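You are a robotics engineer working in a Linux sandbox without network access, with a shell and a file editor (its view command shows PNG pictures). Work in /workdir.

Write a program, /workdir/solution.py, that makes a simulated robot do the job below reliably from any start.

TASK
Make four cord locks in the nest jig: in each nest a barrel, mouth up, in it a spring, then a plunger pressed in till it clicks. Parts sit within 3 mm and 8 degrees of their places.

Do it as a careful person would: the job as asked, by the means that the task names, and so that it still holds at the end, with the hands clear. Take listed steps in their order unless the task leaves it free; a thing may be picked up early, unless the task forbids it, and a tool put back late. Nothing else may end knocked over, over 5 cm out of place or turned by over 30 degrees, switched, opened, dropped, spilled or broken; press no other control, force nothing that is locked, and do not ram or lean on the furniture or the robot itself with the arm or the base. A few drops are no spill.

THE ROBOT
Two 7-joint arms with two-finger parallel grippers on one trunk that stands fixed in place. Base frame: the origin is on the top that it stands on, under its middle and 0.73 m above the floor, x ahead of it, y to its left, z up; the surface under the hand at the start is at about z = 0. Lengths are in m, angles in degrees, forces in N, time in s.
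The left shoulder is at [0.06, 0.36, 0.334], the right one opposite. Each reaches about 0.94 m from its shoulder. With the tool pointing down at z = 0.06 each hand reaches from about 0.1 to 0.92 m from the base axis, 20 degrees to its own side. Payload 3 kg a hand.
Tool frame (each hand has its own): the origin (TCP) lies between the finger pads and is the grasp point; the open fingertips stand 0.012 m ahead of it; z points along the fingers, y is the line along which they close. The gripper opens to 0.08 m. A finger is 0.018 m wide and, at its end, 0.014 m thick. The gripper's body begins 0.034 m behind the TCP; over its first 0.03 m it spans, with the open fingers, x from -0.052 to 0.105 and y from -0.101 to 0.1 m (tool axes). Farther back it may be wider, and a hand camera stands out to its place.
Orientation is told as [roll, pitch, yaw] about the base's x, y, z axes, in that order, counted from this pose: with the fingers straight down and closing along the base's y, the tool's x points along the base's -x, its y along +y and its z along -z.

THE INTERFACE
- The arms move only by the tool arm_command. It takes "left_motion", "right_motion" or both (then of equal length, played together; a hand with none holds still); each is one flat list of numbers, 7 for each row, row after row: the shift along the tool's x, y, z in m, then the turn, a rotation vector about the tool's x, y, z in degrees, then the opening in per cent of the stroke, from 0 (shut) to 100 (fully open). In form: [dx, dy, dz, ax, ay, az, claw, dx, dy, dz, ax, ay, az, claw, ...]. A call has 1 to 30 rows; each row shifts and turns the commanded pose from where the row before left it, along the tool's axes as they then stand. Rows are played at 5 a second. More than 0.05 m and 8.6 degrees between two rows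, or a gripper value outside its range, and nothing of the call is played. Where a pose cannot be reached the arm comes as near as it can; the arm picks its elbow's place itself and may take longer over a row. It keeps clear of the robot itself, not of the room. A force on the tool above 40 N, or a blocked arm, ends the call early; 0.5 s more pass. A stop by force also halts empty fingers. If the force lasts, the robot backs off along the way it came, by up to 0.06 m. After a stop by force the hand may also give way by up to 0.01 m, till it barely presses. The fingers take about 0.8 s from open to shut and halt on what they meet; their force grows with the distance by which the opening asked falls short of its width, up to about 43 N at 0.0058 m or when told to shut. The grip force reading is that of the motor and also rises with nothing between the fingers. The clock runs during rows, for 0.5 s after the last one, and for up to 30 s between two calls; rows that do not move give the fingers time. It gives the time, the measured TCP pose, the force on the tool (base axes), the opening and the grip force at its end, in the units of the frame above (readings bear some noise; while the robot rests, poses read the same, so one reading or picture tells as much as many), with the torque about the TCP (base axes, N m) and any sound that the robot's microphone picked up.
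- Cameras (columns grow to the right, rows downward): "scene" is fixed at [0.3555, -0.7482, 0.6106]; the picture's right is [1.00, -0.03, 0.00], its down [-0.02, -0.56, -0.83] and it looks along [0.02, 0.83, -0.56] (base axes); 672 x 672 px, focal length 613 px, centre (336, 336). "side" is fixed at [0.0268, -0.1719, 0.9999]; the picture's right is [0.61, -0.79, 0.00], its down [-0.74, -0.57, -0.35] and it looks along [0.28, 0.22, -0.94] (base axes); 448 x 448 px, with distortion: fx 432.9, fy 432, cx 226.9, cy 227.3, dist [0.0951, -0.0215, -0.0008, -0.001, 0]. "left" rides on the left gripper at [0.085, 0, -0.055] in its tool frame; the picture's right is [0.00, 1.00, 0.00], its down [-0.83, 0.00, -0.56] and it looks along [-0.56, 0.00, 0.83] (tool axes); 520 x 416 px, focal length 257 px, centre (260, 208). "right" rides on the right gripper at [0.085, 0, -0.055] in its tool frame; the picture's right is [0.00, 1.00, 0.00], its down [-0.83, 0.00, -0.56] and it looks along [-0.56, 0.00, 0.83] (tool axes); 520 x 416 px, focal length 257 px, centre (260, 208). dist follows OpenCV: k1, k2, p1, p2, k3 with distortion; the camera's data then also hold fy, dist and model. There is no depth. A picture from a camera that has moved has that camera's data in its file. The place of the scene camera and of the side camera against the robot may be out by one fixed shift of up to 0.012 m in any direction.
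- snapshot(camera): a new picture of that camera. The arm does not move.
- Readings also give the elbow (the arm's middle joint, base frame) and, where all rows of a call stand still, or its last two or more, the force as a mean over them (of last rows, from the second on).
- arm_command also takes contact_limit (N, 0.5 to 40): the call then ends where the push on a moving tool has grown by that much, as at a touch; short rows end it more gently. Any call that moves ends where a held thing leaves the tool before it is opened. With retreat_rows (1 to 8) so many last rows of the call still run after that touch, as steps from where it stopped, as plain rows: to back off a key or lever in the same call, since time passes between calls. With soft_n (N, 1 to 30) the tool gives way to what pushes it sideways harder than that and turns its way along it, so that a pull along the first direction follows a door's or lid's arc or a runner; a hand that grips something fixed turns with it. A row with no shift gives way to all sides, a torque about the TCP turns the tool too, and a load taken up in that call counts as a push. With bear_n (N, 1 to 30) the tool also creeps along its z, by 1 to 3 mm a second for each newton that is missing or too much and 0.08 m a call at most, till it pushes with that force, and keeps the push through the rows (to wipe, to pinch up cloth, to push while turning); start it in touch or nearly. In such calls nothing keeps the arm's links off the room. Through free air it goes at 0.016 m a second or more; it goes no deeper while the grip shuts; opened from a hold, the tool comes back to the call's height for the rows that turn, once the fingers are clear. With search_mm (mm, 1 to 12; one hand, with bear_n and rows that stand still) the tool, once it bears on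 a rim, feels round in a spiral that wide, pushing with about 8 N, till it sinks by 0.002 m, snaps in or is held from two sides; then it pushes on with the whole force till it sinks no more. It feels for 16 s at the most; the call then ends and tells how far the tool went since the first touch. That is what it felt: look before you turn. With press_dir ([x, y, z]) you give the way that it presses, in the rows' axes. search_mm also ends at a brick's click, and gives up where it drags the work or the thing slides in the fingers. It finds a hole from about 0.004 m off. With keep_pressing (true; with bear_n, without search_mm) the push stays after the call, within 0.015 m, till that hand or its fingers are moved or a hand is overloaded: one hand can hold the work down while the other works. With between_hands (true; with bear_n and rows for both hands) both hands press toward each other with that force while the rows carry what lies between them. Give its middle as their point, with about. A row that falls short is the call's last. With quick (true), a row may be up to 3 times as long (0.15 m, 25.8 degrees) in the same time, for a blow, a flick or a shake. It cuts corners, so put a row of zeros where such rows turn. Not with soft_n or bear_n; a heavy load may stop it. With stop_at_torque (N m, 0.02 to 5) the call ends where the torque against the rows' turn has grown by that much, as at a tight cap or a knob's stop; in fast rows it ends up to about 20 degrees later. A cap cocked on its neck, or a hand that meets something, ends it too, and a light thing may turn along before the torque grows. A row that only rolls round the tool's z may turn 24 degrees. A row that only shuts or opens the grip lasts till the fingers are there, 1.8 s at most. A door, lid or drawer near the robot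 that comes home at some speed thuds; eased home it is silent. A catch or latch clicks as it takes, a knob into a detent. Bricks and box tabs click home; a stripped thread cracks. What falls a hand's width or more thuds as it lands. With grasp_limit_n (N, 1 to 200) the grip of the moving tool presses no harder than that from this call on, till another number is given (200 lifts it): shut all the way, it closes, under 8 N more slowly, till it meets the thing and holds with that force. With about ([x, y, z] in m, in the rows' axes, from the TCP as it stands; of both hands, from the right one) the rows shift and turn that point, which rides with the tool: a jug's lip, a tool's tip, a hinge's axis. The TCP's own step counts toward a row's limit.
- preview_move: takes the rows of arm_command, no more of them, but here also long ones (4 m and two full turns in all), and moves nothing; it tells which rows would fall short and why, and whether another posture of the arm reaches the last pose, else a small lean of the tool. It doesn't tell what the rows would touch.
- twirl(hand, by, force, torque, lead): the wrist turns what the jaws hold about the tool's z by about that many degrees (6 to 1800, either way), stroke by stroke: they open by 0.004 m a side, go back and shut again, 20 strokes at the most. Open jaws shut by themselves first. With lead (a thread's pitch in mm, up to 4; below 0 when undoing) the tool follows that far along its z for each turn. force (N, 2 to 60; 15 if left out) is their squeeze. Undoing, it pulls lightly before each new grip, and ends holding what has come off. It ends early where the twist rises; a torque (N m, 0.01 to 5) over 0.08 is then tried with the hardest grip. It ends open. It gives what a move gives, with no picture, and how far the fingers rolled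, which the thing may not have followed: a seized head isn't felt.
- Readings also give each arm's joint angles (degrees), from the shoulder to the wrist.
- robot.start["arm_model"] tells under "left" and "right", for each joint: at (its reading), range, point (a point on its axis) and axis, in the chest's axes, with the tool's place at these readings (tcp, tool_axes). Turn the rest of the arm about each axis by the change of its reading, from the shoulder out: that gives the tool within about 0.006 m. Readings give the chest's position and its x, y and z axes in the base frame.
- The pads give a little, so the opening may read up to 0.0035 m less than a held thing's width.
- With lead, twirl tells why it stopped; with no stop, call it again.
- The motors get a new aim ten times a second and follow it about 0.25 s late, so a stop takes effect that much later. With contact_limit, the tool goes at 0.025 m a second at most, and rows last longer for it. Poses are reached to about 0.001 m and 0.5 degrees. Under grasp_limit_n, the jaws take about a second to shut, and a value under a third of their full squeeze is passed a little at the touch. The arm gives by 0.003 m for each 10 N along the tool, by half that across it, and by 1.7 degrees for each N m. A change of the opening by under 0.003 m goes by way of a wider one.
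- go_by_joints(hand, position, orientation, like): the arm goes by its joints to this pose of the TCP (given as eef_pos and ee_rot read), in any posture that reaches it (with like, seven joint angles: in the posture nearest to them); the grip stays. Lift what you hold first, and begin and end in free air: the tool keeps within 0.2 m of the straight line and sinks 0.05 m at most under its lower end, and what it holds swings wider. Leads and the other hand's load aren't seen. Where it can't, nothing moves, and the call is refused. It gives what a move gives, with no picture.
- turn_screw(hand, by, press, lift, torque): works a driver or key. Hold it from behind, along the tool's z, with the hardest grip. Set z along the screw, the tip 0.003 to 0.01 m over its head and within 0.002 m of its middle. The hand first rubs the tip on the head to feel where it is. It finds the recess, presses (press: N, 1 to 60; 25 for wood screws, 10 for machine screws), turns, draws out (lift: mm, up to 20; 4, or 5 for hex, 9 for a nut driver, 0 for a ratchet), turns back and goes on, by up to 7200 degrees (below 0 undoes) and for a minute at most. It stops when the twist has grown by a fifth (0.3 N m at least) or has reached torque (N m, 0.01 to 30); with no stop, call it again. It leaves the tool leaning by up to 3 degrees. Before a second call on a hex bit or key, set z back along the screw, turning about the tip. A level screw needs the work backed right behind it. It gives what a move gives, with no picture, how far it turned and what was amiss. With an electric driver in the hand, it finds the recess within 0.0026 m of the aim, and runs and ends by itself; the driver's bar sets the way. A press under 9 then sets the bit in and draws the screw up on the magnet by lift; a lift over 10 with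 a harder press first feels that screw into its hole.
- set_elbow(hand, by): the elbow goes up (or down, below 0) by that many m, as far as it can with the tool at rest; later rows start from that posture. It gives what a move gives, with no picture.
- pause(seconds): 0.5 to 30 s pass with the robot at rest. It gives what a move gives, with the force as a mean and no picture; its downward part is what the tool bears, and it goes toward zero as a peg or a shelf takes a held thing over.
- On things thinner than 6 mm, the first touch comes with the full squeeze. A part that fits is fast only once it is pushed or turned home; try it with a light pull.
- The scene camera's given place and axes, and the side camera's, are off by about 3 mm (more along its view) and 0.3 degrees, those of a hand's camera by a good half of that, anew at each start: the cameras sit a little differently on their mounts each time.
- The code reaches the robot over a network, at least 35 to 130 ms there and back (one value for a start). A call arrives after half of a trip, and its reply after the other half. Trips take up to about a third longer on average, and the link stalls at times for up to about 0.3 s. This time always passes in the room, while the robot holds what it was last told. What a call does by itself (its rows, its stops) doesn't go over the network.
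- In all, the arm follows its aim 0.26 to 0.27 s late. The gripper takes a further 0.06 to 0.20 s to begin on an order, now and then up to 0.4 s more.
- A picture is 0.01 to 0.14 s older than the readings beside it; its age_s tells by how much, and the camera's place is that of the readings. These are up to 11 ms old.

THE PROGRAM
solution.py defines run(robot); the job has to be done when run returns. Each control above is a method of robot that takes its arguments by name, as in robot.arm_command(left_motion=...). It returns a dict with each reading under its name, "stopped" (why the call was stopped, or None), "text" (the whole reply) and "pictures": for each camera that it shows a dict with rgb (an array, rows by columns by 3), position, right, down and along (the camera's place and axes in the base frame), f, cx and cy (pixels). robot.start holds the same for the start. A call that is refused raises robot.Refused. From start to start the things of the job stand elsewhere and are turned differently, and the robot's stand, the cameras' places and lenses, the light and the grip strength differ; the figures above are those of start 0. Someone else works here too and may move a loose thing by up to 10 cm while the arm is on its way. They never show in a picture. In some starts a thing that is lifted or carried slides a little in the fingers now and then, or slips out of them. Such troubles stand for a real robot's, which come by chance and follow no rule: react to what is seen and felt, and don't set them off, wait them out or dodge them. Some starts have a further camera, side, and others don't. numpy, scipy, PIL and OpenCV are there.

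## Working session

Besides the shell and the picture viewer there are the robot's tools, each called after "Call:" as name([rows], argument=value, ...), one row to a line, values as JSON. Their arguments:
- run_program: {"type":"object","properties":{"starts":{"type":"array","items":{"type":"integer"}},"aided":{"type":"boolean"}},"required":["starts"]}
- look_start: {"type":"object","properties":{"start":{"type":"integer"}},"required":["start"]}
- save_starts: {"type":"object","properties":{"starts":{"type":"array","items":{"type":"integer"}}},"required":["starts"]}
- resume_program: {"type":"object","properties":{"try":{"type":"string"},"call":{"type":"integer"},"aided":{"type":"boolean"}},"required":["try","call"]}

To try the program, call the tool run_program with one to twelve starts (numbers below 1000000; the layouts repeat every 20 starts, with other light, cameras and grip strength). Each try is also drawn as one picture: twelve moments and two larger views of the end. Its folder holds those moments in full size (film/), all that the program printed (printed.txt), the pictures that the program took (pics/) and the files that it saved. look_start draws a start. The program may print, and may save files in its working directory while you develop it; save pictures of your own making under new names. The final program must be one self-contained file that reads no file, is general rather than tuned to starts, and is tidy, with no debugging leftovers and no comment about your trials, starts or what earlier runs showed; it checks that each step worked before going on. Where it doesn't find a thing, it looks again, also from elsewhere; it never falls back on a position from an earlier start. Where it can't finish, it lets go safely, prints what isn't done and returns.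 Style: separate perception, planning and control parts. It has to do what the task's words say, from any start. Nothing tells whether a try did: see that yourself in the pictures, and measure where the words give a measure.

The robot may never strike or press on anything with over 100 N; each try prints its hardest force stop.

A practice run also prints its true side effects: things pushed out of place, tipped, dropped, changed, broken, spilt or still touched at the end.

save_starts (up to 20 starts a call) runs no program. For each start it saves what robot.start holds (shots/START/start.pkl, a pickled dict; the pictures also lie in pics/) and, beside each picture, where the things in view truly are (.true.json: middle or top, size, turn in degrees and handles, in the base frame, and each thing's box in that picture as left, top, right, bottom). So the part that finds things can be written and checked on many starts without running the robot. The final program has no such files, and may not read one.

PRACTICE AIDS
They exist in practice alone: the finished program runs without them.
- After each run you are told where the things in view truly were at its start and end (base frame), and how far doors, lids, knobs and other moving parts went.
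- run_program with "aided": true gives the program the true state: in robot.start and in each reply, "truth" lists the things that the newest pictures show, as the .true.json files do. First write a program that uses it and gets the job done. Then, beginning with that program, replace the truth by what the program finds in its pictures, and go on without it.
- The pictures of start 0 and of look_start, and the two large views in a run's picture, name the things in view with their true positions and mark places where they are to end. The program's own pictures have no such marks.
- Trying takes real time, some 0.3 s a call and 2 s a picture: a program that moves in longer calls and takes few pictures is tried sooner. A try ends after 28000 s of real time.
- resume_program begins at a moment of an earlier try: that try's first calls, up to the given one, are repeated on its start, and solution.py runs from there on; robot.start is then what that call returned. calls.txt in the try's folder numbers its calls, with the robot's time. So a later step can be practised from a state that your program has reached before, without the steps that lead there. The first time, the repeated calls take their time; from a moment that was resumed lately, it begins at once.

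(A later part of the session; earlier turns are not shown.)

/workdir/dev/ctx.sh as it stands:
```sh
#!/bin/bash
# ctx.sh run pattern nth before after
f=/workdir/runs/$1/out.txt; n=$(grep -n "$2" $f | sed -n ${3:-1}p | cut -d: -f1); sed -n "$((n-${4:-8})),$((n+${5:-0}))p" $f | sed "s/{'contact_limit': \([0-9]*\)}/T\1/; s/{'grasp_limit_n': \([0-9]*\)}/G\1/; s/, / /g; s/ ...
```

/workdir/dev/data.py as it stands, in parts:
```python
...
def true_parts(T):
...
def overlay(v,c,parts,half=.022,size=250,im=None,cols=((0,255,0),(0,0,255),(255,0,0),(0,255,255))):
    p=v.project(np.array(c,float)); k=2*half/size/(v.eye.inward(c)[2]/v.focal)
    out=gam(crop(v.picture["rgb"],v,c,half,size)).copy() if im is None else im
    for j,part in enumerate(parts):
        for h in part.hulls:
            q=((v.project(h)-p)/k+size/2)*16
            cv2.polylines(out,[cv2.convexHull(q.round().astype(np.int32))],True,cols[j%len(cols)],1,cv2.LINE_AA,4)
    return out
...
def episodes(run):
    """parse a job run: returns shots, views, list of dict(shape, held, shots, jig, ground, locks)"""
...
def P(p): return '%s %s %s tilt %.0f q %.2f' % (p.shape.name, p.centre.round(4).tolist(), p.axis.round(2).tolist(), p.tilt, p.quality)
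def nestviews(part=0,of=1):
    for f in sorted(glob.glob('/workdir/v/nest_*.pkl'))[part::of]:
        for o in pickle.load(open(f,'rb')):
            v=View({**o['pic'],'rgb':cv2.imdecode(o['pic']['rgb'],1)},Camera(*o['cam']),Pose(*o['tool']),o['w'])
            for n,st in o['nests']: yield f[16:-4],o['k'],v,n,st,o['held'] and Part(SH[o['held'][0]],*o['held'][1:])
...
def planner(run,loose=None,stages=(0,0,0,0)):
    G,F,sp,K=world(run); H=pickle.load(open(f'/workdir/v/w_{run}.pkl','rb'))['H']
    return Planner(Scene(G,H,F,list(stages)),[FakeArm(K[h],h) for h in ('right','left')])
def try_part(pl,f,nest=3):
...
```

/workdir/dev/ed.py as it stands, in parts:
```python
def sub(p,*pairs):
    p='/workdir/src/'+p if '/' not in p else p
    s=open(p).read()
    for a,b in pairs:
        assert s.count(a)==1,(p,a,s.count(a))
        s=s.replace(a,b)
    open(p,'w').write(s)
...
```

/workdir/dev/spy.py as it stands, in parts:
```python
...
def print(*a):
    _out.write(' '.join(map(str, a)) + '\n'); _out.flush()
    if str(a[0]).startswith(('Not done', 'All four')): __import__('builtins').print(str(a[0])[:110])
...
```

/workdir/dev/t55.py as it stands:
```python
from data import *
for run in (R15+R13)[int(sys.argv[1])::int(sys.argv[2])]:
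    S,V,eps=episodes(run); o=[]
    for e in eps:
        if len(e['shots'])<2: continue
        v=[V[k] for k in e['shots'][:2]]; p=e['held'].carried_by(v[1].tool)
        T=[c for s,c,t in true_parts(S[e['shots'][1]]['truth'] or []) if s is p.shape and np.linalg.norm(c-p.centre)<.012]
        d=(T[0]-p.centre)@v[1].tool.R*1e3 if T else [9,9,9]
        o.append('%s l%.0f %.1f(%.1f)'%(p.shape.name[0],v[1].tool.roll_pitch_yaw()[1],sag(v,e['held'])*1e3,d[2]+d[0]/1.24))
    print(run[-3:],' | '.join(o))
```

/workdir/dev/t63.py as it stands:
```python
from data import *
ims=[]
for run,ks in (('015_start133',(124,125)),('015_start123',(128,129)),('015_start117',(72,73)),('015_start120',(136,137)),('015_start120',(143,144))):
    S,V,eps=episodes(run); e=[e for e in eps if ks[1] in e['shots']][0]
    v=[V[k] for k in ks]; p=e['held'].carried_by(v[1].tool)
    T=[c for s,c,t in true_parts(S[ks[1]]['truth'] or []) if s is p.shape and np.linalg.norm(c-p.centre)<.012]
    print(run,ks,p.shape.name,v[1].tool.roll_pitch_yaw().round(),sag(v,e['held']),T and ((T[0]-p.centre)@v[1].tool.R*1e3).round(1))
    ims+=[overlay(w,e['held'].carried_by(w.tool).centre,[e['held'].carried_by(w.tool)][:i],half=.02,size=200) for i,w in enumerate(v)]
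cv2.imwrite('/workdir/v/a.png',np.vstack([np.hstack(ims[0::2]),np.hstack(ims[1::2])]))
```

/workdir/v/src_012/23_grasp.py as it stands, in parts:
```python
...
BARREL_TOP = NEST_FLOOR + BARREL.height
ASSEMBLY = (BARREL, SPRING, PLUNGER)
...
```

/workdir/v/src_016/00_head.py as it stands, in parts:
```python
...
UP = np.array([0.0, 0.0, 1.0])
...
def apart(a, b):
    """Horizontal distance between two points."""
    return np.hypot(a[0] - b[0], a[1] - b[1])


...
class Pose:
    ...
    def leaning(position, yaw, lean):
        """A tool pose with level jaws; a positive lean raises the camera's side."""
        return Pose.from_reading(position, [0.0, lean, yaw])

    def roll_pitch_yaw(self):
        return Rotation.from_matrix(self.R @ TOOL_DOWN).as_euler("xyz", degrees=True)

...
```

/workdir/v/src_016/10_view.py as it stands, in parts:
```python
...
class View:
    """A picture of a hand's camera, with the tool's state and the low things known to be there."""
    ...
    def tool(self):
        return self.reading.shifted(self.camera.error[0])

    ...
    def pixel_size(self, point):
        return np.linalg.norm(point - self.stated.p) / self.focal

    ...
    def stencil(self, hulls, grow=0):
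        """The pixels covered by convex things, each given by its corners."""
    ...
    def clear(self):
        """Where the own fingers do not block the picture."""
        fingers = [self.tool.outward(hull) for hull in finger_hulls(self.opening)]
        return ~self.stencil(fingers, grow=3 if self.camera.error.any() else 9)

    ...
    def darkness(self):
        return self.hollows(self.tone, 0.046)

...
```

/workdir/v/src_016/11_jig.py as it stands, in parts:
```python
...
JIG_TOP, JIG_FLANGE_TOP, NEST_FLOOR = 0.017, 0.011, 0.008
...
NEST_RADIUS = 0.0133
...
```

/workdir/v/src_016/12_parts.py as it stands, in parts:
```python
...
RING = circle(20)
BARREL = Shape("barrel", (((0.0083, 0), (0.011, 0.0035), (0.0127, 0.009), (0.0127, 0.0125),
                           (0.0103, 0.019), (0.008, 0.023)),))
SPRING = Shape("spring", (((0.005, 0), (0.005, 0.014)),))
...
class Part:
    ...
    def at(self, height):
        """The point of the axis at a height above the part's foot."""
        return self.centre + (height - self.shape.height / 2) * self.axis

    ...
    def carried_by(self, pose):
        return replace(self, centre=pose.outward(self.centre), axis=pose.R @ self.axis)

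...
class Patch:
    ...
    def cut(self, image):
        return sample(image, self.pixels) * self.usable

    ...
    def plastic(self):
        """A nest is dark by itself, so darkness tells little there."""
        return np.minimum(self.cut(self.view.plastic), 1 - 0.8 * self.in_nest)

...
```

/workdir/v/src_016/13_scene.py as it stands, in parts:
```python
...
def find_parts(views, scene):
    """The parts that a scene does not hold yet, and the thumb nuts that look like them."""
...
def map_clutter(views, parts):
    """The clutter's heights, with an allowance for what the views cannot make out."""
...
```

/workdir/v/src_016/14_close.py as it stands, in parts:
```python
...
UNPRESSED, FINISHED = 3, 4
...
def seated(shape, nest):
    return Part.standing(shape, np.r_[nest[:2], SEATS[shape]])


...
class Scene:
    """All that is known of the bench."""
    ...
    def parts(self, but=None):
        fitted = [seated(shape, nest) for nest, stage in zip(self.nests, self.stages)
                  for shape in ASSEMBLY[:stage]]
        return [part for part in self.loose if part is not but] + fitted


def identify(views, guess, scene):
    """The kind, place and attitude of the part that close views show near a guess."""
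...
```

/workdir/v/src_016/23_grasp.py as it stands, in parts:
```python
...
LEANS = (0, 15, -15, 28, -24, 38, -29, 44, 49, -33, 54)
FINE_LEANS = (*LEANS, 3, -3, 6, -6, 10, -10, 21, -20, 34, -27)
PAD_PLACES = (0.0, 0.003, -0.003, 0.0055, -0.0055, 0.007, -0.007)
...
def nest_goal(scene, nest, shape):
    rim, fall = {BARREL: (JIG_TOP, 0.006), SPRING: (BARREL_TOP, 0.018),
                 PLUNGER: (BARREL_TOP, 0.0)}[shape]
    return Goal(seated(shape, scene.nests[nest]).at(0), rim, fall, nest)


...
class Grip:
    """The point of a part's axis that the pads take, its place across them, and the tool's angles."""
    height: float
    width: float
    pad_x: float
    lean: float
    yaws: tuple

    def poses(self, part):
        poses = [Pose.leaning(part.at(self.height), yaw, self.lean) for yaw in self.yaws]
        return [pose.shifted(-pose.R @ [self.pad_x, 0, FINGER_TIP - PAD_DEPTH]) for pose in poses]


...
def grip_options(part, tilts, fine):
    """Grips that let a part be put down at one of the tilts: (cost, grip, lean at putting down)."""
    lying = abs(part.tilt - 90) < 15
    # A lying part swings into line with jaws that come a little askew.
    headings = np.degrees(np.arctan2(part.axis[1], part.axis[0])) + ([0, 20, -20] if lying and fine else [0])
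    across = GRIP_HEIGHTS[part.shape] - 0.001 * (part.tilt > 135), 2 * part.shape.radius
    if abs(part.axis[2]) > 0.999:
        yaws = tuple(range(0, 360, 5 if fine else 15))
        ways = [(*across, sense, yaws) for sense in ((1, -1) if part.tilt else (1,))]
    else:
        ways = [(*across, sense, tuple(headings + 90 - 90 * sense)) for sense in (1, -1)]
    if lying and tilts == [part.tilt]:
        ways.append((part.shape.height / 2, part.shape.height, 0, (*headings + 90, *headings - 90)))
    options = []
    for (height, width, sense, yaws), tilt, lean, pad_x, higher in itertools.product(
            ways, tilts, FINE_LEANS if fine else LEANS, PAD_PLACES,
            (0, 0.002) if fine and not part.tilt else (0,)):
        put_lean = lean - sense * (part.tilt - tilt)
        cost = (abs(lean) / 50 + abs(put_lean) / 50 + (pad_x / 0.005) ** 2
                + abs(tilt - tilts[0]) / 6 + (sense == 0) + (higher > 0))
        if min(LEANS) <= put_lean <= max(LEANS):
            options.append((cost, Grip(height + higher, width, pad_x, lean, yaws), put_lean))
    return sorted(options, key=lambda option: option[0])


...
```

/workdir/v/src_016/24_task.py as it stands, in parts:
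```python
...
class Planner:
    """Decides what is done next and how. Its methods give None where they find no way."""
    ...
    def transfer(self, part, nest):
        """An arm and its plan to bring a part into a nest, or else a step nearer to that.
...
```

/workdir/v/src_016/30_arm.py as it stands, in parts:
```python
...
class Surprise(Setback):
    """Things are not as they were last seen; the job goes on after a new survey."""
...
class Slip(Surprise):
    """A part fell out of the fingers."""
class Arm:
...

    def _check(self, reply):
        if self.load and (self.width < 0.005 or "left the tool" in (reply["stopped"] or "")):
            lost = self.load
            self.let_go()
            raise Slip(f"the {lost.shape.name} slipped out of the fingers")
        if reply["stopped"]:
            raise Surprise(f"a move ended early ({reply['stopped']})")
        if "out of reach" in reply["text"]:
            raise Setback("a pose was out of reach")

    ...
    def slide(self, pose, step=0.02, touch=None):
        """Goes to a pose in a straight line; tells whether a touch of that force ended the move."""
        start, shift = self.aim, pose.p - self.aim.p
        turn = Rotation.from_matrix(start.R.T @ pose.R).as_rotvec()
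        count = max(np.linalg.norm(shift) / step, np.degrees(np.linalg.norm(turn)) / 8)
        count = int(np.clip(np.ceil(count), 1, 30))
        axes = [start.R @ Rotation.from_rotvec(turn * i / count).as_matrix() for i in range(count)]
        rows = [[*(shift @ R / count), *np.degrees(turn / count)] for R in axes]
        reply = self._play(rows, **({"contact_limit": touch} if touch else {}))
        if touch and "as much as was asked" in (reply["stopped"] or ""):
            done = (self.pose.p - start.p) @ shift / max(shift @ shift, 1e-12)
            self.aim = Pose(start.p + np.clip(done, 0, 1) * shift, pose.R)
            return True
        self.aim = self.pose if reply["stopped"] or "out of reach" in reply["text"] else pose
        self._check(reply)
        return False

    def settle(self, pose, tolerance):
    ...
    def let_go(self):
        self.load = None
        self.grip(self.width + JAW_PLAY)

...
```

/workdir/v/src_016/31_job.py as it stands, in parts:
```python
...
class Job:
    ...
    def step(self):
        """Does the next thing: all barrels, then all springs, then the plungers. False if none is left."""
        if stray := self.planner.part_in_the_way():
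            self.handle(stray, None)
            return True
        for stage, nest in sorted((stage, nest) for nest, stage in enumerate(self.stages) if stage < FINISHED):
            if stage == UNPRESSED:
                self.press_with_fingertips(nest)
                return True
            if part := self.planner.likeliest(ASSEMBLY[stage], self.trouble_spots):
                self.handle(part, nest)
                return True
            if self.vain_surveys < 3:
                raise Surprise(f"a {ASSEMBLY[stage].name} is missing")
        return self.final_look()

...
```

```bash
cd /workdir && dev/ctx.sh 016_start137 "slipped out" 1 16 3 200; grep -n "count\|LOCKS\|Setback" runs/016_start137/out.txt | awk -F: '{print $2 $3}' | tr -s ' \n' ' ' | sed 's/count //g' | cut -c1-2200
```

```text
 . 306 t521 l 1 x [0. 0. 0.] -> [351.3 222.8 91.6] [-0.2 -0.1 0.0] F [-0.9 -0.6 0.0] w 33.1 
 . 307 t524 l J [-9 0 9 0 1 0 0] -> [352.2 223.2 91.1] [0.1 -0.3 74.9] F [0.1 -0.9 -0.4] w 33.1 
 . 308 shot 101 left
relocate 1 [ 0. -0.1 0. ] 1.79
relocate 3 [0. 0. 0.] 1.8
 . 309 t527 l 8 x [ 0. 0. 71.5] T5 -> [352.1 223.1 21.2] [0.1 -0.3 74.8] F [0.5 -0.2 -0.2] w 33.1 
 . 310 t528 l 1 x [-0.4 -0.3 1.3] -> [352.6 223.8 19.6] [0.1 -0.3 74.8] F [0.0 -0.5 -0.6] w 33.1 
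 . 311 t529 l 1 x [0. 0. 0.] G20 -> [352.1 223.6 19.7] [-0.1 0.1 74.8] F [0.4 -0.8 1.6] w 25.2 
HELD barrel [-0.00011 -0.0 0.00822] [0.0017 -0.0017 -1.0]
 . 312 t532 l 7 x [ 0.4 0.3 -72.8] -> [350.1 223.5 92.6] [-0.1 0.1 74.8] F [-1.0 0.6 0.4] w 25.2 
 . 313 t535 l J [-2 0 2 0 -1 0 1] -> [304.4 -33.0 91.9] [0.0 -0.3 -59.8] F [0.0 0.3 -0.7] w 25.2 
 . 314 shot 102 left
 count 0 [ 0.304 -0.032] load
 . 315 t537 l 5 x [ 0.1 -0. 49.3] -> [304.6 -33.5 45.0] [0.1 0.2 -60.1] F [0.1 0.0 1.2] w 0.0 ['stopped in row 5 (left hand): the held thing left the tool; the commanded pose is now the measured one']
EMPTY
 . 316 t538 l 1 x [0. 0. 0.] -> [304.6 -33.5 45.0] [0.1 0.2 -60.1] F [0.1 0.5 0.1] w 8.2 
Setback: the barrel slipped out of the fingers.
 . 317 t540 l 4 x [ 0.8 0.1 -47. ] -> [305.6 -33.6 91.3] [0.1 0.1 -60.0] F [-0.8 0.3 -0.3] w 8.2 
 . 318 t543 l J [ 1 0 -1 0 0 0 0] -> [420.0 519.8 359.8] [0.1 -0.1 -0.1] F [-0.9 -0.4 -0.2] w 8.2 
 . 319 t544 r 1 x [0. 0. 0.] -> [420.2 -519.0 359.5] [0.2 0.0 0.0] F [0.3 0.0 1.3] w 40.2 
 0 [ 0.304 -0.167] 0 [ 0.304 -0.167] 0 [ 0.304 -0.167] 0 [ 0.304 -0.167] 0 [ 0.304 -0.167] 0 [ 0.304 -0.167] 0 [ 0.304 -0.167] None [ 0.304 -0.167] 0 [ 0.304 -0.122] 0 [ 0.304 -0.122] 0 [ 0.304 -0.122] 0 [ 0.304 -0.122] 0 [ 0.304 -0.122] 0 [ 0.304 -0.122] 0 [ 0.304 -0.122] 0 [ 0.304 -0.122] 0 [ 0.304 -0.077] 0 [ 0.304 -0.077] 0 [ 0.304 -0.077] 0 [ 0.304 -0.077] 0 [ 0.304 -0.077] 0 [ 0.304 -0.077] 0 [ 0.304 -0.077] 0 [ 0.304 -0.077] 0 [ 0.304 -0.032] 0 [ 0.304 -0.032] None [ 0.304 -0.032] 0 [ 0.304 -0.032] 0 [ 0.304 -0.032] None [ 0.304 -0.032] None [ 0.304 -0.032] 0 [ 0.304 -0.032] LOCKS [0, 0, 0, 0] Setback the fingers did not close on the barrel. 0 [ 0.304 -0.167] 0 [ 0.304 -0.167] 0 [ 0.304 -0.167] 0 [ 0.304 -0.167] 0 [ 0.304 -0.167] 0 [ 0.304 -0.167] None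 [ 0.304 -0.167] 0 [ 0.304 -0.167] 0 [ 0.304 -0.122] 0 [ 0.304 -0.122] 0 [ 0.304 -0.122] 0 [ 0.304 -0.122] 0 [ 0.304 -0.122] 0 [ 0.304 -0.122] 0 [ 0.304 -0.122] 0 [ 0.304 -0.122] 0 [ 0.304 -0.077] 0 [ 0.304 -0.077] 0 [ 0.304 -0.077] 0 [ 0.304 -0.077] 0 [ 0.304 -0.077] 0 [ 0.304 -0.077] 0 [ 0.304 -0.077] 0 [ 0.304 -0.077] 0 [ 0.304 -0.032] 0 [ 0.304 -0.032] None [ 0.304 -0.032] 0 [ 0.304 -0.032] 0 [ 0.304 -0.032] 0 [ 0.304 -0.032] 0 [ 0.304 -0.032] None [ 0.304 -0.032] LOCKS [0, 0, 0, 0] LOCKS [0, 0, 0, 0] 0 [ 0.304 -0.167] load 1 [ 0.304 -0.167] LOCKS [1, 0, 0, 0] None [ 0.304 -0.122] load None [ 0.304 -0.122] 1 [ 0.304 -0.122] 1 [ 0.304 -0.122] 1 [ 0.304 -0.122] LOCKS [1, 1, 0, 0] 0 [ 0.304 -0.077] load 1 [ 0.304 -0.077] LOCKS [1, 1, 1, 0] 0 [ 0.304 -0.032] load Setback the barrel slipped out of the fingers. 1 [ 0.304 -0.167] 1 [ 0.304 -0.167] 1 [ 0.304 -0.167] 1 [ 0.304 -0.167] 1 [ 0.304 -0.167] 1 [ 0.304 -0.167] 1 [ 0.304 -0.167] None [ 0.304 -0.167] 1 [ 0.304 -0.122] 1 [ 0.304 -0.122] 1 [ 0.304 -0.122] 1 [ 0.304 -0.122] 1 [ 0.304 -0.122] 1 [ 0.304 -0.122] 1 [ 0.304 -0.122] 1 [ 0.304 -0.122] 1 [ 0.304 -0.077] 1 [ 0.304 -0.077] 1 [ 0.304 -0.077] 1 [ 0.304 -0.077] 1 [ 0.304 -0.077] 1 [ 0.304 -0.077] 1 [ 0.304 -0.077] 1 [ 0.304 -0.077] 0 [ 0.304 -0.032] 0 [ 0.304 -0.032] None [ 0.304 -0.032] 0 [ 0.304 -0.032] 0 [ 0.304 -0.032] None [ 0.304 -0.032] None [ 0.304 -0.032] 0 [ 0.304 -0.032] LOCKS [1, 1, 1, 0] Set
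```

```bash
cd /workdir/dev && cat > t68.py <<'E'
from data import *
run='016_start137'
S,V,eps=episodes(run); ks=[102]+list(range(121,129))
c=np.array([.304,-.032,.02])
for k in (102,121,128): print([ (t['centre'],t.get('tilt')) for s,_,t in true_parts(S[k]['truth']) if s is BARREL])
ims=[overlay(V[k],c,[],half=.025,size=200) for k in ks]
S2,V2,_=episodes('016_start119'); ims.append(overlay(V2[43],np.array([.306,.022,.02]),[],half=.04,size=200))
cv2.imwrite('/workdir/v/a.png',np.vstack([np.hstack(ims[:5]),np.hstack(ims[5:])]))
pickle.dump([(V[k].picture,V[k].camera,V[k].reading,V[k].opening) for k in range(103,129)]+[S[140]['G']],open('/workdir/v/s137.pkl','wb'))
E
python t68.py
```

```text
[([0.305, -0.033, 0.084], 0), ([0.305, -0.123, 0.02], 0), ([0.305, -0.077, 0.02], 0), ([0.305, -0.168, 0.02], 0)]
[([0.304, -0.032, 0.02], 90), ([0.305, -0.123, 0.02], 0), ([0.305, -0.077, 0.02], 0), ([0.305, -0.168, 0.02], 0)]
[([0.304, -0.032, 0.02], 90), ([0.305, -0.123, 0.02], 0), ([0.305, -0.077, 0.02], 0), ([0.305, -0.168, 0.02], 0)]
```

View /workdir/v/a.png

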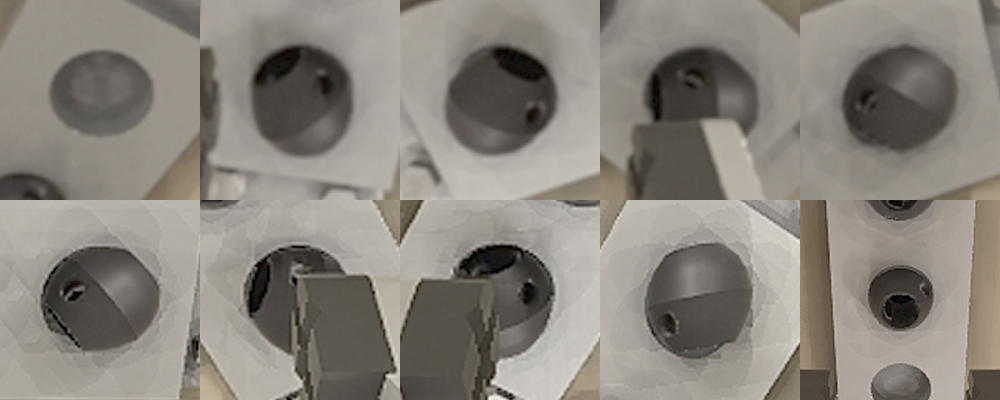

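```bash
cd /workdir/dev && cat mknest.py | head -30; (python mknest.py $(ls ../runs | grep "^015") >/dev/null 2>&1 &); python mknest.py $(ls ../runs | grep "^016" | grep -v 137) > /dev/null; sleep 20; cat > t69.py <<'E'
from data import *
D={}
for run,k,v,n,st,held in nestviews():
    if held or st>1 or v.pixel_size(n)>.0009: continue
    m=v.stencil([n+NEST_RADIUS*RING]) & v.stencil(seated(BARREL,n).hulls)
    if m.sum()<600 or not v.clear[m].all(): continue
    if st: m&=~v.stencil([seated(BARREL,n).at(.023)+.008*RING])
    if len(D.setdefault(run,{}).setdefault(st,[]))<24: D[run][st].append(np.percentile(v.darkness[m],[20,50,80]))
for run,d in D.items():
    print(run,*['%d: n%d med %s rng50 %.2f %.2f'%(st,len(x),np.median(x,0).round(2),np.min(x,0)[1],np.max(x,0)[1]) for st,x in sorted(d.items())])
E
python t69.py
```

```text
"""labelled nest views -> v/nest_RUN.pkl ; label from releases over nests"""
from data import *
for run in sys.argv[1:]:
    S=shots(run); out=[]; cams=None; G=None; st=[0]*4; held=None; pos=None; pend=[]
    for l in open(f'/workdir/runs/{run}/out.txt'):
        if l.startswith('JIG'):
            j,c,f=ast.literal_eval(l[4:]); cams={h:(np.array(e),np.array(b),g) for h,(e,b,g) in zip(('right','left'),c)}; G=Jig(*j[:3])
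        elif m:=re.match(r'   \. \d+ t\d+ . .*?-> (\[.*?\]) (\[.*?\])',l): pos=Pose.from_reading(np.array(ast.literal_eval(m[1]))/1e3,ast.literal_eval(m[2]))
        elif l.startswith('HELD'):
            a=re.findall(r'\[[^\]]*\]',l); held=(l.split()[1],np.array(ast.literal_eval(a[0])),np.array(ast.literal_eval(a[1])))
        elif 'slipped out' in l: held=None
        elif l.startswith('RELEASE') and held:
            p=pos.outward(held[1])
            for i,n in enumerate(G.nests()):
                if apart(p,n)<.005: st[i]=1+['barrel','spring','plunger'].index(held[0])
            held=None
        elif (m:=re.match(r'   \. \d+ shot (\d+)',l)) and G and int(m[1])<len(S):
            s=S[int(m[1])]; v=View(s['pic'],Camera(*cams[s['side']]),s['tool'],s['width'])
            load=held and Part(SH[held[0]],*held[1:])
            ok=[(n,st[i]) for i,n in enumerate(G.nests()) if count_in_nest(v,n,load) is not None]
            if ok: out.append(dict(k=int(m[1]),pic={**s['pic'],'rgb':cv2.imencode('.png',s['pic']['rgb'])[1]},cam=cams[s['side']],tool=(s['tool'].p,s['tool'].R),w=s['width'],held=held,nests=ok))
    pickle.dump(out,open(f'/workdir/v/nest_{run}.pkl','wb')); print(run,sum(len(o['nests']) for o in out),end='; ')
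012_start100 0: n17 med [0.5  0.8  1.11] rng50 0.68 1.11 1: n16 med [1.16 1.35 1.52] rng50 1.12 1.74
012_start102 0: n8 med [0.44 0.75 1.1 ] rng50 0.64 1.04 1: n24 med [1.15 1.36 1.53] rng50 1.15 1.57
012_start103 0: n3 med [0.6  0.79 0.95] rng50 0.76 0.85 1: n24 med [1.24 1.46 1.61] rng50 1.19 1.98
012_start105 0: n8 med [0.51 0.78 1.  ] rng50 0.66 0.99 1: n24 med [1.21 1.44 1.61] rng50 1.17 1.73
012_start106 0: n11 med [0.51 0.75 0.99] rng50 0.72 0.85 1: n12 med [1.15 1.37 1.56] rng50 1.17 1.49
012_start107 0: n13 med [0.5  0.74 1.03] rng50 0.60 1.08 1: n14 med [1.31 1.49 1.67] rng50 1.22 1.78
012_start108 0: n1 med [0.38 0.85 1.07] rng50 0.85 0.85 1: n21 med [1.06 1.3  1.46] rng50 1.09 1.52
012_start111 0: n15 med [0.47 0.75 1.  ] rng50 0.66 1.01 1: n17 med [1.21 1.38 1.6 ] rng50 1.23 1.83
012_start117 0: n7 med [0.72 0.86 1.01] rng50 0.70 1.49 1: n14 med [1.14 1.33 1.48] rng50 1.17 1.67
012_start118 0: n7 med [0.6  0.8  1.02] rng50 0.73 0.97 1: n24 med [1.13 1.37 1.55] rng50 1.16 1.83
013_start102 0: n9 med [0.45 0.71 1.04] rng50 0.61 1.03 1: n21 med [1.22 1.44 1.57] rng50 1.16 1.91
013_start104 0: n4 med [0.63 0.79 1.04] rng50 0.73 0.93 1: n24 med [1.1  1.34 1.52] rng50 1.17 1.72
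013_start105 0: n16 med [0.51 0.75 0.98] rng50 0.64 0.99 1: n24 med [1.28 1.46 1.66] rng50 1.19 1.74
013_start109 0: n10 med [0.56 0.82 1.06] rng50 0.72 0.98 1: n24 med [1.19 1.38 1.56] rng50 1.19 1.74
013_start111 0: n15 med [0.47 0.76 1.06] rng50 0.66 1.08 1: n24 med [1.23 1.43 1.62] rng50 1.20 1.74
013_start114 0: n12 med [0.57 0.83 1.13] rng50 0.73 1.22 1: n22 med [1.16 1.38 1.56] rng50 1.12 1.66
013_start117 0: n24 med [0.58 0.81 1.07] rng50 0.64 1.50 1: n24 med [1.12 1.29 1.43] rng50 1.22 1.65
013_start118 0: n8 med [0.55 0.81 1.08] rng50 0.72 0.94 1: n24 med [1.12 1.31 1.51] rng50 1.19 1.97
015_start102 0: n8 med [0.46 0.75 1.04] rng50 0.68 1.03 1: n24 med [1.19 1.41 1.58] rng50 1.11 1.57
015_start104 0: n8 med [0.61 0.79 1.02] rng50 0.71 0.93 1: n24 med [1.08 1.27 1.45] rng50 1.12 1.51
015_start109 0: n11 med [0.58 0.84 1.06] rng50 0.66 0.93 1: n24 med [1.08 1.27 1.44] rng50 1.19 1.47
015_start117 0: n12 med [0.59 0.8  0.99] rng50 0.69 1.49 1: n23 med [1.16 1.35 1.52] rng50 1.18 1.57
015_start120 0: n16 med [0.42 0.76 1.11] rng50 0.64 0.94 1: n24 med [1.06 1.26 1.4 ] rng50 1.15 1.51
015_start121 0: n8 med [0.59 0.82 1.07] rng50 0.73 0.99 1: n13 med [1.22 1.42 1.57] rng50 1.23 1.59
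015_start123 0: n24 med [0.62 0.79 1.01] rng50 0.65 0.88 1: n24 med [1.07 1.28 1.47] rng50 1.17 1.52
015_start126 0: n9 med [0.51 0.74 0.97] rng50 0.66 0.81 1: n5 med [1.07 1.27 1.5 ] rng50 1.27 1.38
015_start128 0: n2 med [0.54 0.8  1.08] rng50 0.76 0.85 1: n24 med [1.15 1.35 1.51] rng50 1.14 1.74
015_start130 0: n19 med [0.54 0.8  1.06] rng50 0.67 0.88 1: n24 med [1.11 1.29 1.45] rng50 1.20 1.68
015_start132 0: n3 med [0.48 0.75 1.  ] rng50 0.69 1.08 1: n10 med [1.13 1.35 1.56] rng50 1.18 1.63
015_start133 0: n24 med [0.55 0.82 1.06] rng50 0.63 1.17 1: n24 med [1.11 1.31 1.48] rng50 1.24 1.61
016_start115 0: n11 med [0.57 0.78 0.99] rng50 0.71 0.86 1: n17 med [1.07 1.29 1.48] rng50 1.16 1.60
016_start116 0: n11 med [0.53 0.78 1.  ] rng50 0.71 1.10 1: n24 med [1.04 1.27 1.44] rng50 1.12 1.48
016_start119 0: n5 med [0.53 0.81 1.  ] rng50 0.72 1.02 1: n24 med [1.08 1.26 1.41] rng50 1.15 1.57
016_start122 0: n24 med [0.58 0.78 1.01] rng50 0.62 0.89 1: n17 med [1.07 1.29 1.45] rng50 1.16 1.58
016_start125 0: n24 med [0.59 0.76 0.96] rng50 0.62 0.84 1: n24 med [1.01 1.21 1.39] rng50 1.16 1.68
016_start127 0: n18 med [0.54 0.75 1.  ] rng50 0.60 0.97 1: n24 med [1.1  1.29 1.46] rng50 1.22 1.73
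016_start131 0: n24 med [0.59 0.78 0.97] rng50 0.62 0.90 1: n24 med [1.05 1.24 1.42] rng50 1.19 1.59
016_start134 0: n17 med [0.52 0.84 1.12] rng50 0.69 1.67 1: n9 med [1.12 1.35 1.53] rng50 1.20 1.47
016_start138 0: n7 med [0.59 0.78 0.99] rng50 0.72 0.84 1: n22 med [1.09 1.29 1.44] rng50 1.12 1.67
016_start143 0: n18 med [0.54 0.76 0.99] rng50 0.66 0.87 1: n24 med [1.08 1.27 1.44] rng50 1.13 1.53
016_start150 0: n15 med [0.61 0.81 1.07] rng50 0.69 0.92 1: n19 med [1.08 1.25 1.43] rng50 1.14 1.70
```

```bash
cd /workdir && dev/ctx.sh 016_start116 "did not go in" 1 10 0 130; dev/ctx.sh 016_start134 "did not go in" 1 12 0 130; dev/ctx.sh 016_start127 "does not look" 1 4 0 130;  dev/ctx.sh 016_start127 "slipped" 1 5 0 130; cd dev; cat > t70.py <<'E'
from data import *
for run in sys.argv[1:]:
    S,V,eps=episodes(run); L=open(f'/workdir/runs/{run}/out.txt').read().split('\n'); k=0
    for l in L:
        if m:=re.match(r'   \. \d+ shot (\d+)',l): k=int(m[1])
        if l.startswith('sag'): sg=l
        if 'did not close' in l:
            c=V[k].tool.p; near=lambda ks:sorted({(round(apart(t[1],c)*1e3),t[2].get('tilt')) for j in ks for t in true_parts(S[j]['truth']) if t[0] is BARREL})[:2]
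            print(run[-3:],k,'not close: before',near([k]),'after',near(range(k+1,k+19)))
        if 'has slid' in l or 'not go in' in l:
            e=[e for e in eps if k in e['shots']][0]; p=e['held'].carried_by(V[k].tool); T=true_parts(S[k]['truth'])
            me=min((t for t in T if t[0] is p.shape),key=lambda t:np.linalg.norm(t[1]-p.centre)); b=min((t for t in T if t[0] is BARREL and t is not me),key=lambda t:apart(t[1],p.centre),default=me)
            print(run[-3:],k,l[13:],sg,'true(tool axes)',((me[1]-p.centre)@V[k].tool.R*1e3).round(1),'tilt',me[2].get('tilt'),'vs barrel',((me[1]-b[1])[:2]*1e3).round(1),'lean',V[k].tool.roll_pitch_yaw().round()[1])
E
python t70.py 016_start{116,122,125,127,131,134,137,143,150}
```

```text
 . 162 t259 r J [ 6 0 -6 0 0 0 0] -> [308.2 -166.8 91.9] [-0.2 15.2 44.9] F [0.3 0.5 1.1] w 8.8 
 . 163 shot 56 right
 count 1 [ 0.306 -0.168] load
 . 164 t260 r 3 x [-9.4 0. 34. ] -> [307.2 -166.1 56.9] [-0.2 15.0 45.1] F [-0.3 0.1 0.2] w 8.8 
 . 165 t261 r 1 x [-0.4 -0.5 0.8] -> [307.4 -165.9 57.1] [-0.2 14.9 45.1] F [-0.1 0.3 0.0] w 8.8 
 . 166 t262 r 1 x [-0.3 -0.5 1. ] -> [308.4 -167.0 54.9] [-0.2 14.9 45.1] F [-0.7 -1.0 -0.4] w 8.8 
 . 167 t263 r 1 x [ 0.1 0.6 -0.6] -> [308.3 -166.7 56.0] [-0.2 14.9 45.1] F [-0.2 0.0 0.1] w 8.8 
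 . 168 shot 57 right
sag spring -0.5
 . 169 t264 r 1 x [-2.5 0. 9.4] T3 -> [308.8 -166.6 49.9] [-0.2 15.0 45.1] F [0.3 0.7 0.5] w 9.3 ["stopped in row 1 (right hand): 
Setback: the spring did not go in.
 . 117 t181 l 8 x [-0.1 0.1 71.5] T5 -> [371.3 23.6 20.5] [0.1 0.1 -0.2] F [-0.2 -0.1 -0.6] w 33.6 
 . 118 t182 l 1 x [ 0.3 -0.4 0.8] -> [371.1 22.3 19.4] [0.1 0.1 -0.2] F [0.6 -0.1 0.0] w 33.6 
 . 119 t183 l 1 x [0. 0. 0.] G20 -> [371.2 22.3 19.4] [0.1 0.1 -0.2] F [-0.2 -0.1 0.7] w 25.5 
HELD barrel [0.00035 0.0 0.00791] [0.0017 0.0017 -1.0]
 . 120 t185 l 7 x [ -0.2 0.3 -72.3] -> [370.5 23.7 92.5] [0.1 0.2 -0.2] F [-0.7 0.2 -0.5] w 25.5 
 . 121 t187 l J [-3 0 3 0 -1 0 0] -> [255.9 -28.6 92.3] [-0.2 -0.1 -74.8] F [-0.8 0.3 -0.2] w 25.5 
 . 122 shot 41 left
 count 0 [ 0.255 -0.028] load
 . 123 t189 l 5 x [-0.3 -0. 49.6] -> [255.7 -29.2 41.7] [-0.2 -0.1 -74.7] F [-0.3 0.3 0.5] w 25.5 
 . 124 shot 42 left
sag barrel -0.5
 . 125 t190 l 1 x [ 0. 0. 11.3] T3 -> [255.4 -30.0 43.2] [-0.3 -0.1 -75.1] F [-1.2 1.6 7.5] w 10.9 ["stopped in row 1 (left hand):
Setback: the barrel did not go in.
 . 178 t272 r 7 x [ 18.9 0.7 -70.7] -> [374.3 -268.7 92.5] [0.0 15.1 135.0] F [-0.4 0.3 0.8] w 9.4 
 . 179 t274 r J [-3 0 3 0 -1 0 1] -> [303.2 -66.1 92.1] [-0.1 15.3 104.8] F [0.5 0.3 -0.3] w 9.3 
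 . 180 shot 59 right
 count 2 [ 0.305 -0.068] load
Setback: the nest does not look as it was left.
HELD plunger [-0.00014 -0.0 0.01257] [-0.0 0.0035 -1.0]
 . 351 t547 l 6 x [ 0.1 0.3 -69.7] -> [403.4 37.6 90.8] [0.2 0.0 -15.2] F [0.4 -0.1 0.2] w 16.5 
 . 352 t548 l J [0 0 0 0 0 0 0] -> [304.6 -68.1 91.8] [0.2 -0.2 -45.1] F [-0.5 -0.3 -0.1] w 0.2 
EMPTY
 . 353 t550 l 1 x [0. 0. 0.] -> [304.4 -68.3 91.8] [0.0 -0.2 -45.0] F [0.3 0.5 0.2] w 8.0 
Setback: the plunger slipped out of the fingers.
116 57 spring did not go in. sag spring -0.5 true(tool axes) [-0.4 -0.3  0.6] tilt 0 vs barrel [ 2. -1.] lean 15.0
116 120 plunger has slid in the fingers. sag plunger 2.8 true(tool axes) [ 1.9 -0.  -0.2] tilt 0 vs barrel [-1. -1.] lean 0.0
122 28 not close: before [(1, 0), (115, 0)] after [(84, 0), (115, 0)]
125 28 not close: before [(2, 0), (183, 0)] after [(86, 0), (183, 0)]
127 148 plunger has slid in the fingers. sag plunger 2.5 true(tool axes) [ 0.4  0.7 -0.8] tilt 0 vs barrel [0. 0.] lean -0.0
131 28 not close: before [(1, 0), (72, 0)] after [(69, 0), (72, 0)]
131 117 spring has slid in the fingers. sag spring 3.8 true(tool axes) [2.1 0.6 0.5] tilt 0 vs barrel [2. 2.] lean 15.0
134 42 barrel did not go in. sag barrel -0.5 true(tool axes) [ 0.8  0.2 11.8] tilt 0 vs barrel [ 0. 45.] lean -0.0
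134 88 spring has slid in the fingers. sag spring 3.5 true(tool axes) [-0.7  0.6 -0.7] tilt 0 vs barrel [0. 1.] lean 49.0
134 150 plunger has slid in the fingers. sag plunger 2.8 true(tool axes) [ 0.1  0.3 -0.4] tilt 0 vs barrel [0. 0.] lean 38.0
137 35 not close: before [(1, 0), (65, 0)] after [(57, 0), (65, 0)]
143 40 not close: before [(20, 0), (257, 0)] after [(61, 0), (257, 0)]
150 102 plunger has slid in the fingers. sag plunger 3.0 true(tool axes) [ 0.7  0.8 -0.4] tilt 0 vs barrel [1. 0.] lean 0.0
```

```bash
cd /workdir/dev && sed -i "s/^for run,ks in .*/for run,ks in (('016_start127',(147,148)),('016_start134',(87,88)),('016_start134',(149,150)),('016_start150',(101,102)),('016_start116',(119,120)),('016_start131',(116,117))):/" t63.py && python t63.py; sed -i 's/for run in (R15+R13)\[int(sys.argv\[1\])::int(sys.argv\[2\])\]/for run in sys.argv[1:]/' t55.py; sed -i "s/o.append('%s l%.0f %.1f(%.1f)'%(p.shape.name\[0\]/o.append('%s l%.0f %.1f(%.1f)'%(S[e['shots'][1]]['side'][0].upper()+p.shape.name[0]/" t55.py; python t55.py 016_start{127,134,150}
```

```text
016_start127 (147, 148) plunger [-0. -0. 45.] 0.0024999999999999996 [ 0.4  0.7 -0.8]
016_start134 (87, 88) spring [ 0. 49. 45.] 0.0035000000000000005 [-0.7  0.6 -0.7]
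016_start134 (149, 150) plunger [ 0. 38. 60.] 0.00275 [ 0.1  0.3 -0.4]
016_start150 (101, 102) plunger [ -0.   0. -60.] 0.003 [ 0.7  0.8 -0.4]
016_start116 (119, 120) plunger [ 0.  0. 45.] 0.00275 [ 1.9 -0.  -0.2]
016_start131 (116, 117) spring [  -0.   15. -105.] 0.0037500000000000007 [2.1 0.6 0.5]
127 Rb l0 -0.5(-0.5) | Rb l-0 0.0(0.4) | Rb l-0 -0.5(-0.2) | Lb l0 1.5(1.4) | Rs l15 1.5(1.0) | Rs l15 1.3(-1.4) | Rs l15 0.5(-1.6) | Rs l28 1.3(-1.8) | Ls l-15 0.5(0.8) | Rp l-0 2.5(-0.5) | Rp l-15 1.0(-0.4) | Rp l0 1.0(-0.6) | Rp l-29 0.7(-1.5) | Lp l0 0.5(-0.7) | Rp l54 2.0(-1.8)
134 Rb l15 0.3(0.3) | Lb l-0 -2.3(-1.7) | Lb l-0 -0.5(12.4) | Rb l0 -0.3(-0.9) | Rs l-15 -1.0(0.5) | Rs l49 3.5(-1.3) | Rs l-33 -0.5(1.0) | Rs l0 0.3(0.6) | Rs l-24 -1.3(-0.1) | Lp l-32 -0.5(-0.3) | Lp l-31 0.7(0.0) | Lp l-0 0.3(0.2) | Lp l0 0.0(-0.4) | Rp l38 0.3(-1.3) | Rp l38 2.8(-0.3) | Lp l0 1.0(-0.4)
150 Rb l0 -0.3(0.7) | Lb l-15 0.3(1.5) | Lb l-0 0.5(-0.5) | Lb l-24 -0.3(0.3) | Rs l28 0.3(0.8) | Rs l0 0.3(0.4) | Ls l0 0.7(1.0) | Ls l-24 -0.5(-0.9) | Lp l0 0.0(0.7) | Lp l-0 0.5(0.3) | Lp l0 3.0(0.2) | Lp l-0 0.3(0.9) | Rp l15 0.0(-2.2)
```

View /workdir/v/a.png

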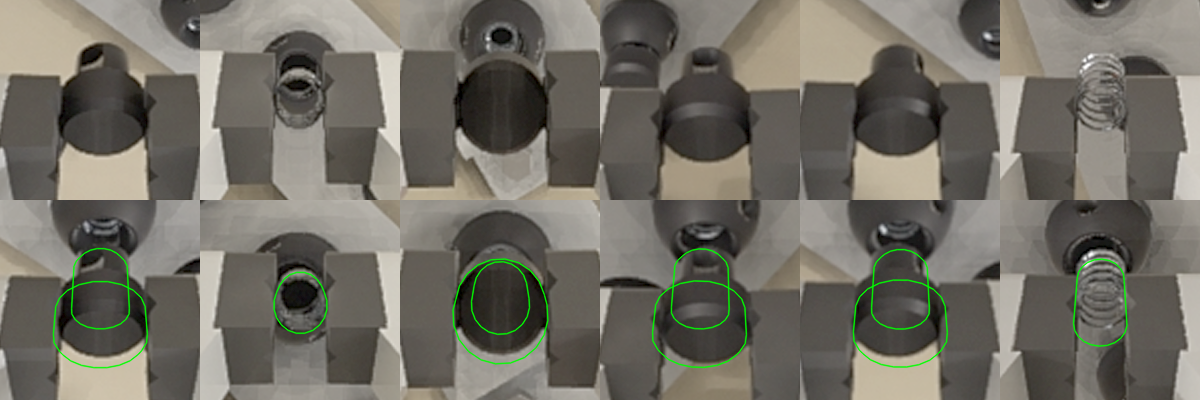

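```bash
cd /workdir/dev && python - <<'E'
from ed import *
sub('12_parts.py',('''        """A nest is dark by itself, so darkness tells little there."""
        return np.minimum(self.cut(self.view.plastic), 1 - 0.8 * self.in_nest)''','''        """A nest is dark by itself, so plastic has to be darker there."""
        darker = np.clip((self.view.darkness - 1.05) / 0.2, -1, 1)
        return np.where(self.in_nest > 0.5, self.cut(darker), self.cut(self.view.plastic))'''))
sub('23_grasp.py',('''{BARREL: (JIG_TOP, 0.006), SPRING: (BARREL_TOP, 0.018),''','''{BARREL: (JIG_TOP + 0.0012, 0.007), SPRING: (BARREL_TOP + 0.001, 0.018),'''),
('''    """The point of a part's axis that the pads take, its place across them, and the tool's angles."""
    height: float
''','''    """The point of a part's axis that the pads take, its place on them, and the tool's angles."""
    height: float
    lift: float
'''),
('Pose.leaning(part.at(self.height), yaw','Pose.leaning(part.at(self.height) + self.lift * UP, yaw'),
('''    for (height, width, sense, yaws), tilt, lean, pad_x, higher in itertools.product(
            ways, tilts, FINE_LEANS if fine else LEANS, PAD_PLACES,
            (0, 0.002) if fine and not part.tilt else (0,)):''','''    lifts = (0, 0.002) if fine and tilts[0] == part.tilt else (0,)
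    for (height, width, sense, yaws), tilt, lean, pad_x, lift in itertools.product(
            ways, tilts, FINE_LEANS if fine else LEANS, PAD_PLACES, lifts):'''),
('(higher > 0)','(lift > 0)'),('Grip(height + higher, width','Grip(height, lift, width'))
sub('30_arm.py',('''    def _check(self, reply):
        if self.load and (self.width < 0.005 or "left the tool" in (reply["stopped"] or "")):
            lost = self.load
            self.let_go()
            raise Slip(f"the {lost.shape.name} slipped out of the fingers")
        if reply["stopped"]:''','''    def _check(self, reply, touched=False):
        load = self.load
        if load and (self.width < 1.2 * load.shape.radius or "left the tool" in (reply["stopped"] or "")):
            self.let_go()
            raise Slip(f"the {load.shape.name} slipped out of the fingers")
        if reply["stopped"] and not touched:'''),
('''        if touch and "as much as was asked" in (reply["stopped"] or ""):
            done''','''        if touched := "as much as was asked" in (reply["stopped"] or ""):
            done'''),
('''            return True
        self.aim = self.pose if reply["stopped"] or "out of reach" in reply["text"] else pose
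        self._check(reply)
        return False''','''        else:
            self.aim = self.pose if reply["stopped"] or "out of reach" in reply["text"] else pose
        self._check(reply, touched)
        return touched'''))
sub('31_job.py',('''            if self.vain_surveys < 3:
                raise Surprise(f"a {ASSEMBLY[stage].name} is missing")
''','''        if min(self.stages) < FINISHED and self.vain_surveys < 4:
            raise Surprise(f"a {ASSEMBLY[min(self.stages)].name} is missing")
'''))
E
cat > t71.py <<'E'
from data import *
*vs,G=pickle.load(open('/workdir/v/s137.pkl','rb')); V=[View(*v,G.hulls) for v in vs]
sc=Scene(G,None,[],[1,1,1,0]); sc.clutter=map_clutter(V[:18],sc.parts()); F=find_parts(V,sc)
for f in F: print(P(f))
sc.loose=F; g=[f for f in F if f.shape is BARREL][0]
for pair in ((18,19),(21,22),(22,25),(18,19,21,25)): p=identify([V[i] for i in pair],g,sc); print(pair,P(p))
sc.loose[F.index(g)]=p; sc.clutter=map_clutter(V,sc.parts()); import shutil; shutil.copy('/workdir/runs/016_start137/world1.pkl','/workdir/v/w_016_start137.pkl')
pl=planner('016_start137'); pl=Planner(sc,pl.arms); print(try_part(pl,p,None)); print(pl.transfer(p,None)[1].grip)
E
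python t71.py
```

```text
thumb nut [0.3149, -0.4952, 0.0075] [0.0, 0.0, 1.0] tilt 0 q 1.04
thumb nut [0.2699, -0.4401, 0.0075] [0.0, 0.0, 1.0] tilt 0 q 1.13
barrel [0.3039, -0.0326, 0.0213] [0.71, -0.71, 0.0] tilt 90 q 0.87
plunger [0.3825, -0.3931, 0.0095] [0.0, 0.0, 1.0] tilt 0 q 1.45
plunger [0.4911, -0.3231, 0.0095] [0.0, 0.0, 1.0] tilt 0 q 1.49
plunger [0.2394, 0.0128, 0.0095] [0.0, 0.0, 1.0] tilt 0 q 1.54
plunger [0.4574, 0.2925, 0.0095] [-0.0, -0.0, -1.0] tilt 180 q 1.27
spring [0.3509, -0.212, 0.007] [0.0, 0.0, 1.0] tilt 0 q 0.71
spring [0.4064, -0.1469, 0.007] [0.0, 0.0, 1.0] tilt 0 q 0.82
spring [0.3341, -0.4262, 0.007] [0.0, 0.0, 1.0] tilt 0 q 0.67
spring [0.1491, -0.1775, 0.007] [0.0, 0.0, 1.0] tilt 0 q 0.69
(18, 19) barrel [0.3044, -0.0333, 0.0209] [0.63, -0.77, 0.11] tilt 83 q 1.04
(21, 22) barrel [0.3035, -0.0323, 0.0207] [-0.63, 0.78, -0.01] tilt 91 q 0.69
(22, 25) barrel [0.303, -0.033, 0.0216] [0.67, -0.74, 0.0] tilt 90 q 0.68
(18, 19, 21, 25) barrel [0.304, -0.0328, 0.0208] [0.64, -0.76, 0.06] tilt 86 q 0.76
(np.float64(2.6729363906791446), 'b [ 0.304 -0.033] 86 l c2.7 l0/0 x0 h0.09 nest None r2,3 v2,2 11s')
Grip(height=np.float64(0.011), lift=0.002, width=0.0254, pad_x=0.0, lean=0, yaws=(np.float64(130.06458498659634), np.float64(150.06458498659634), np.float64(110.06458498659636)))
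```

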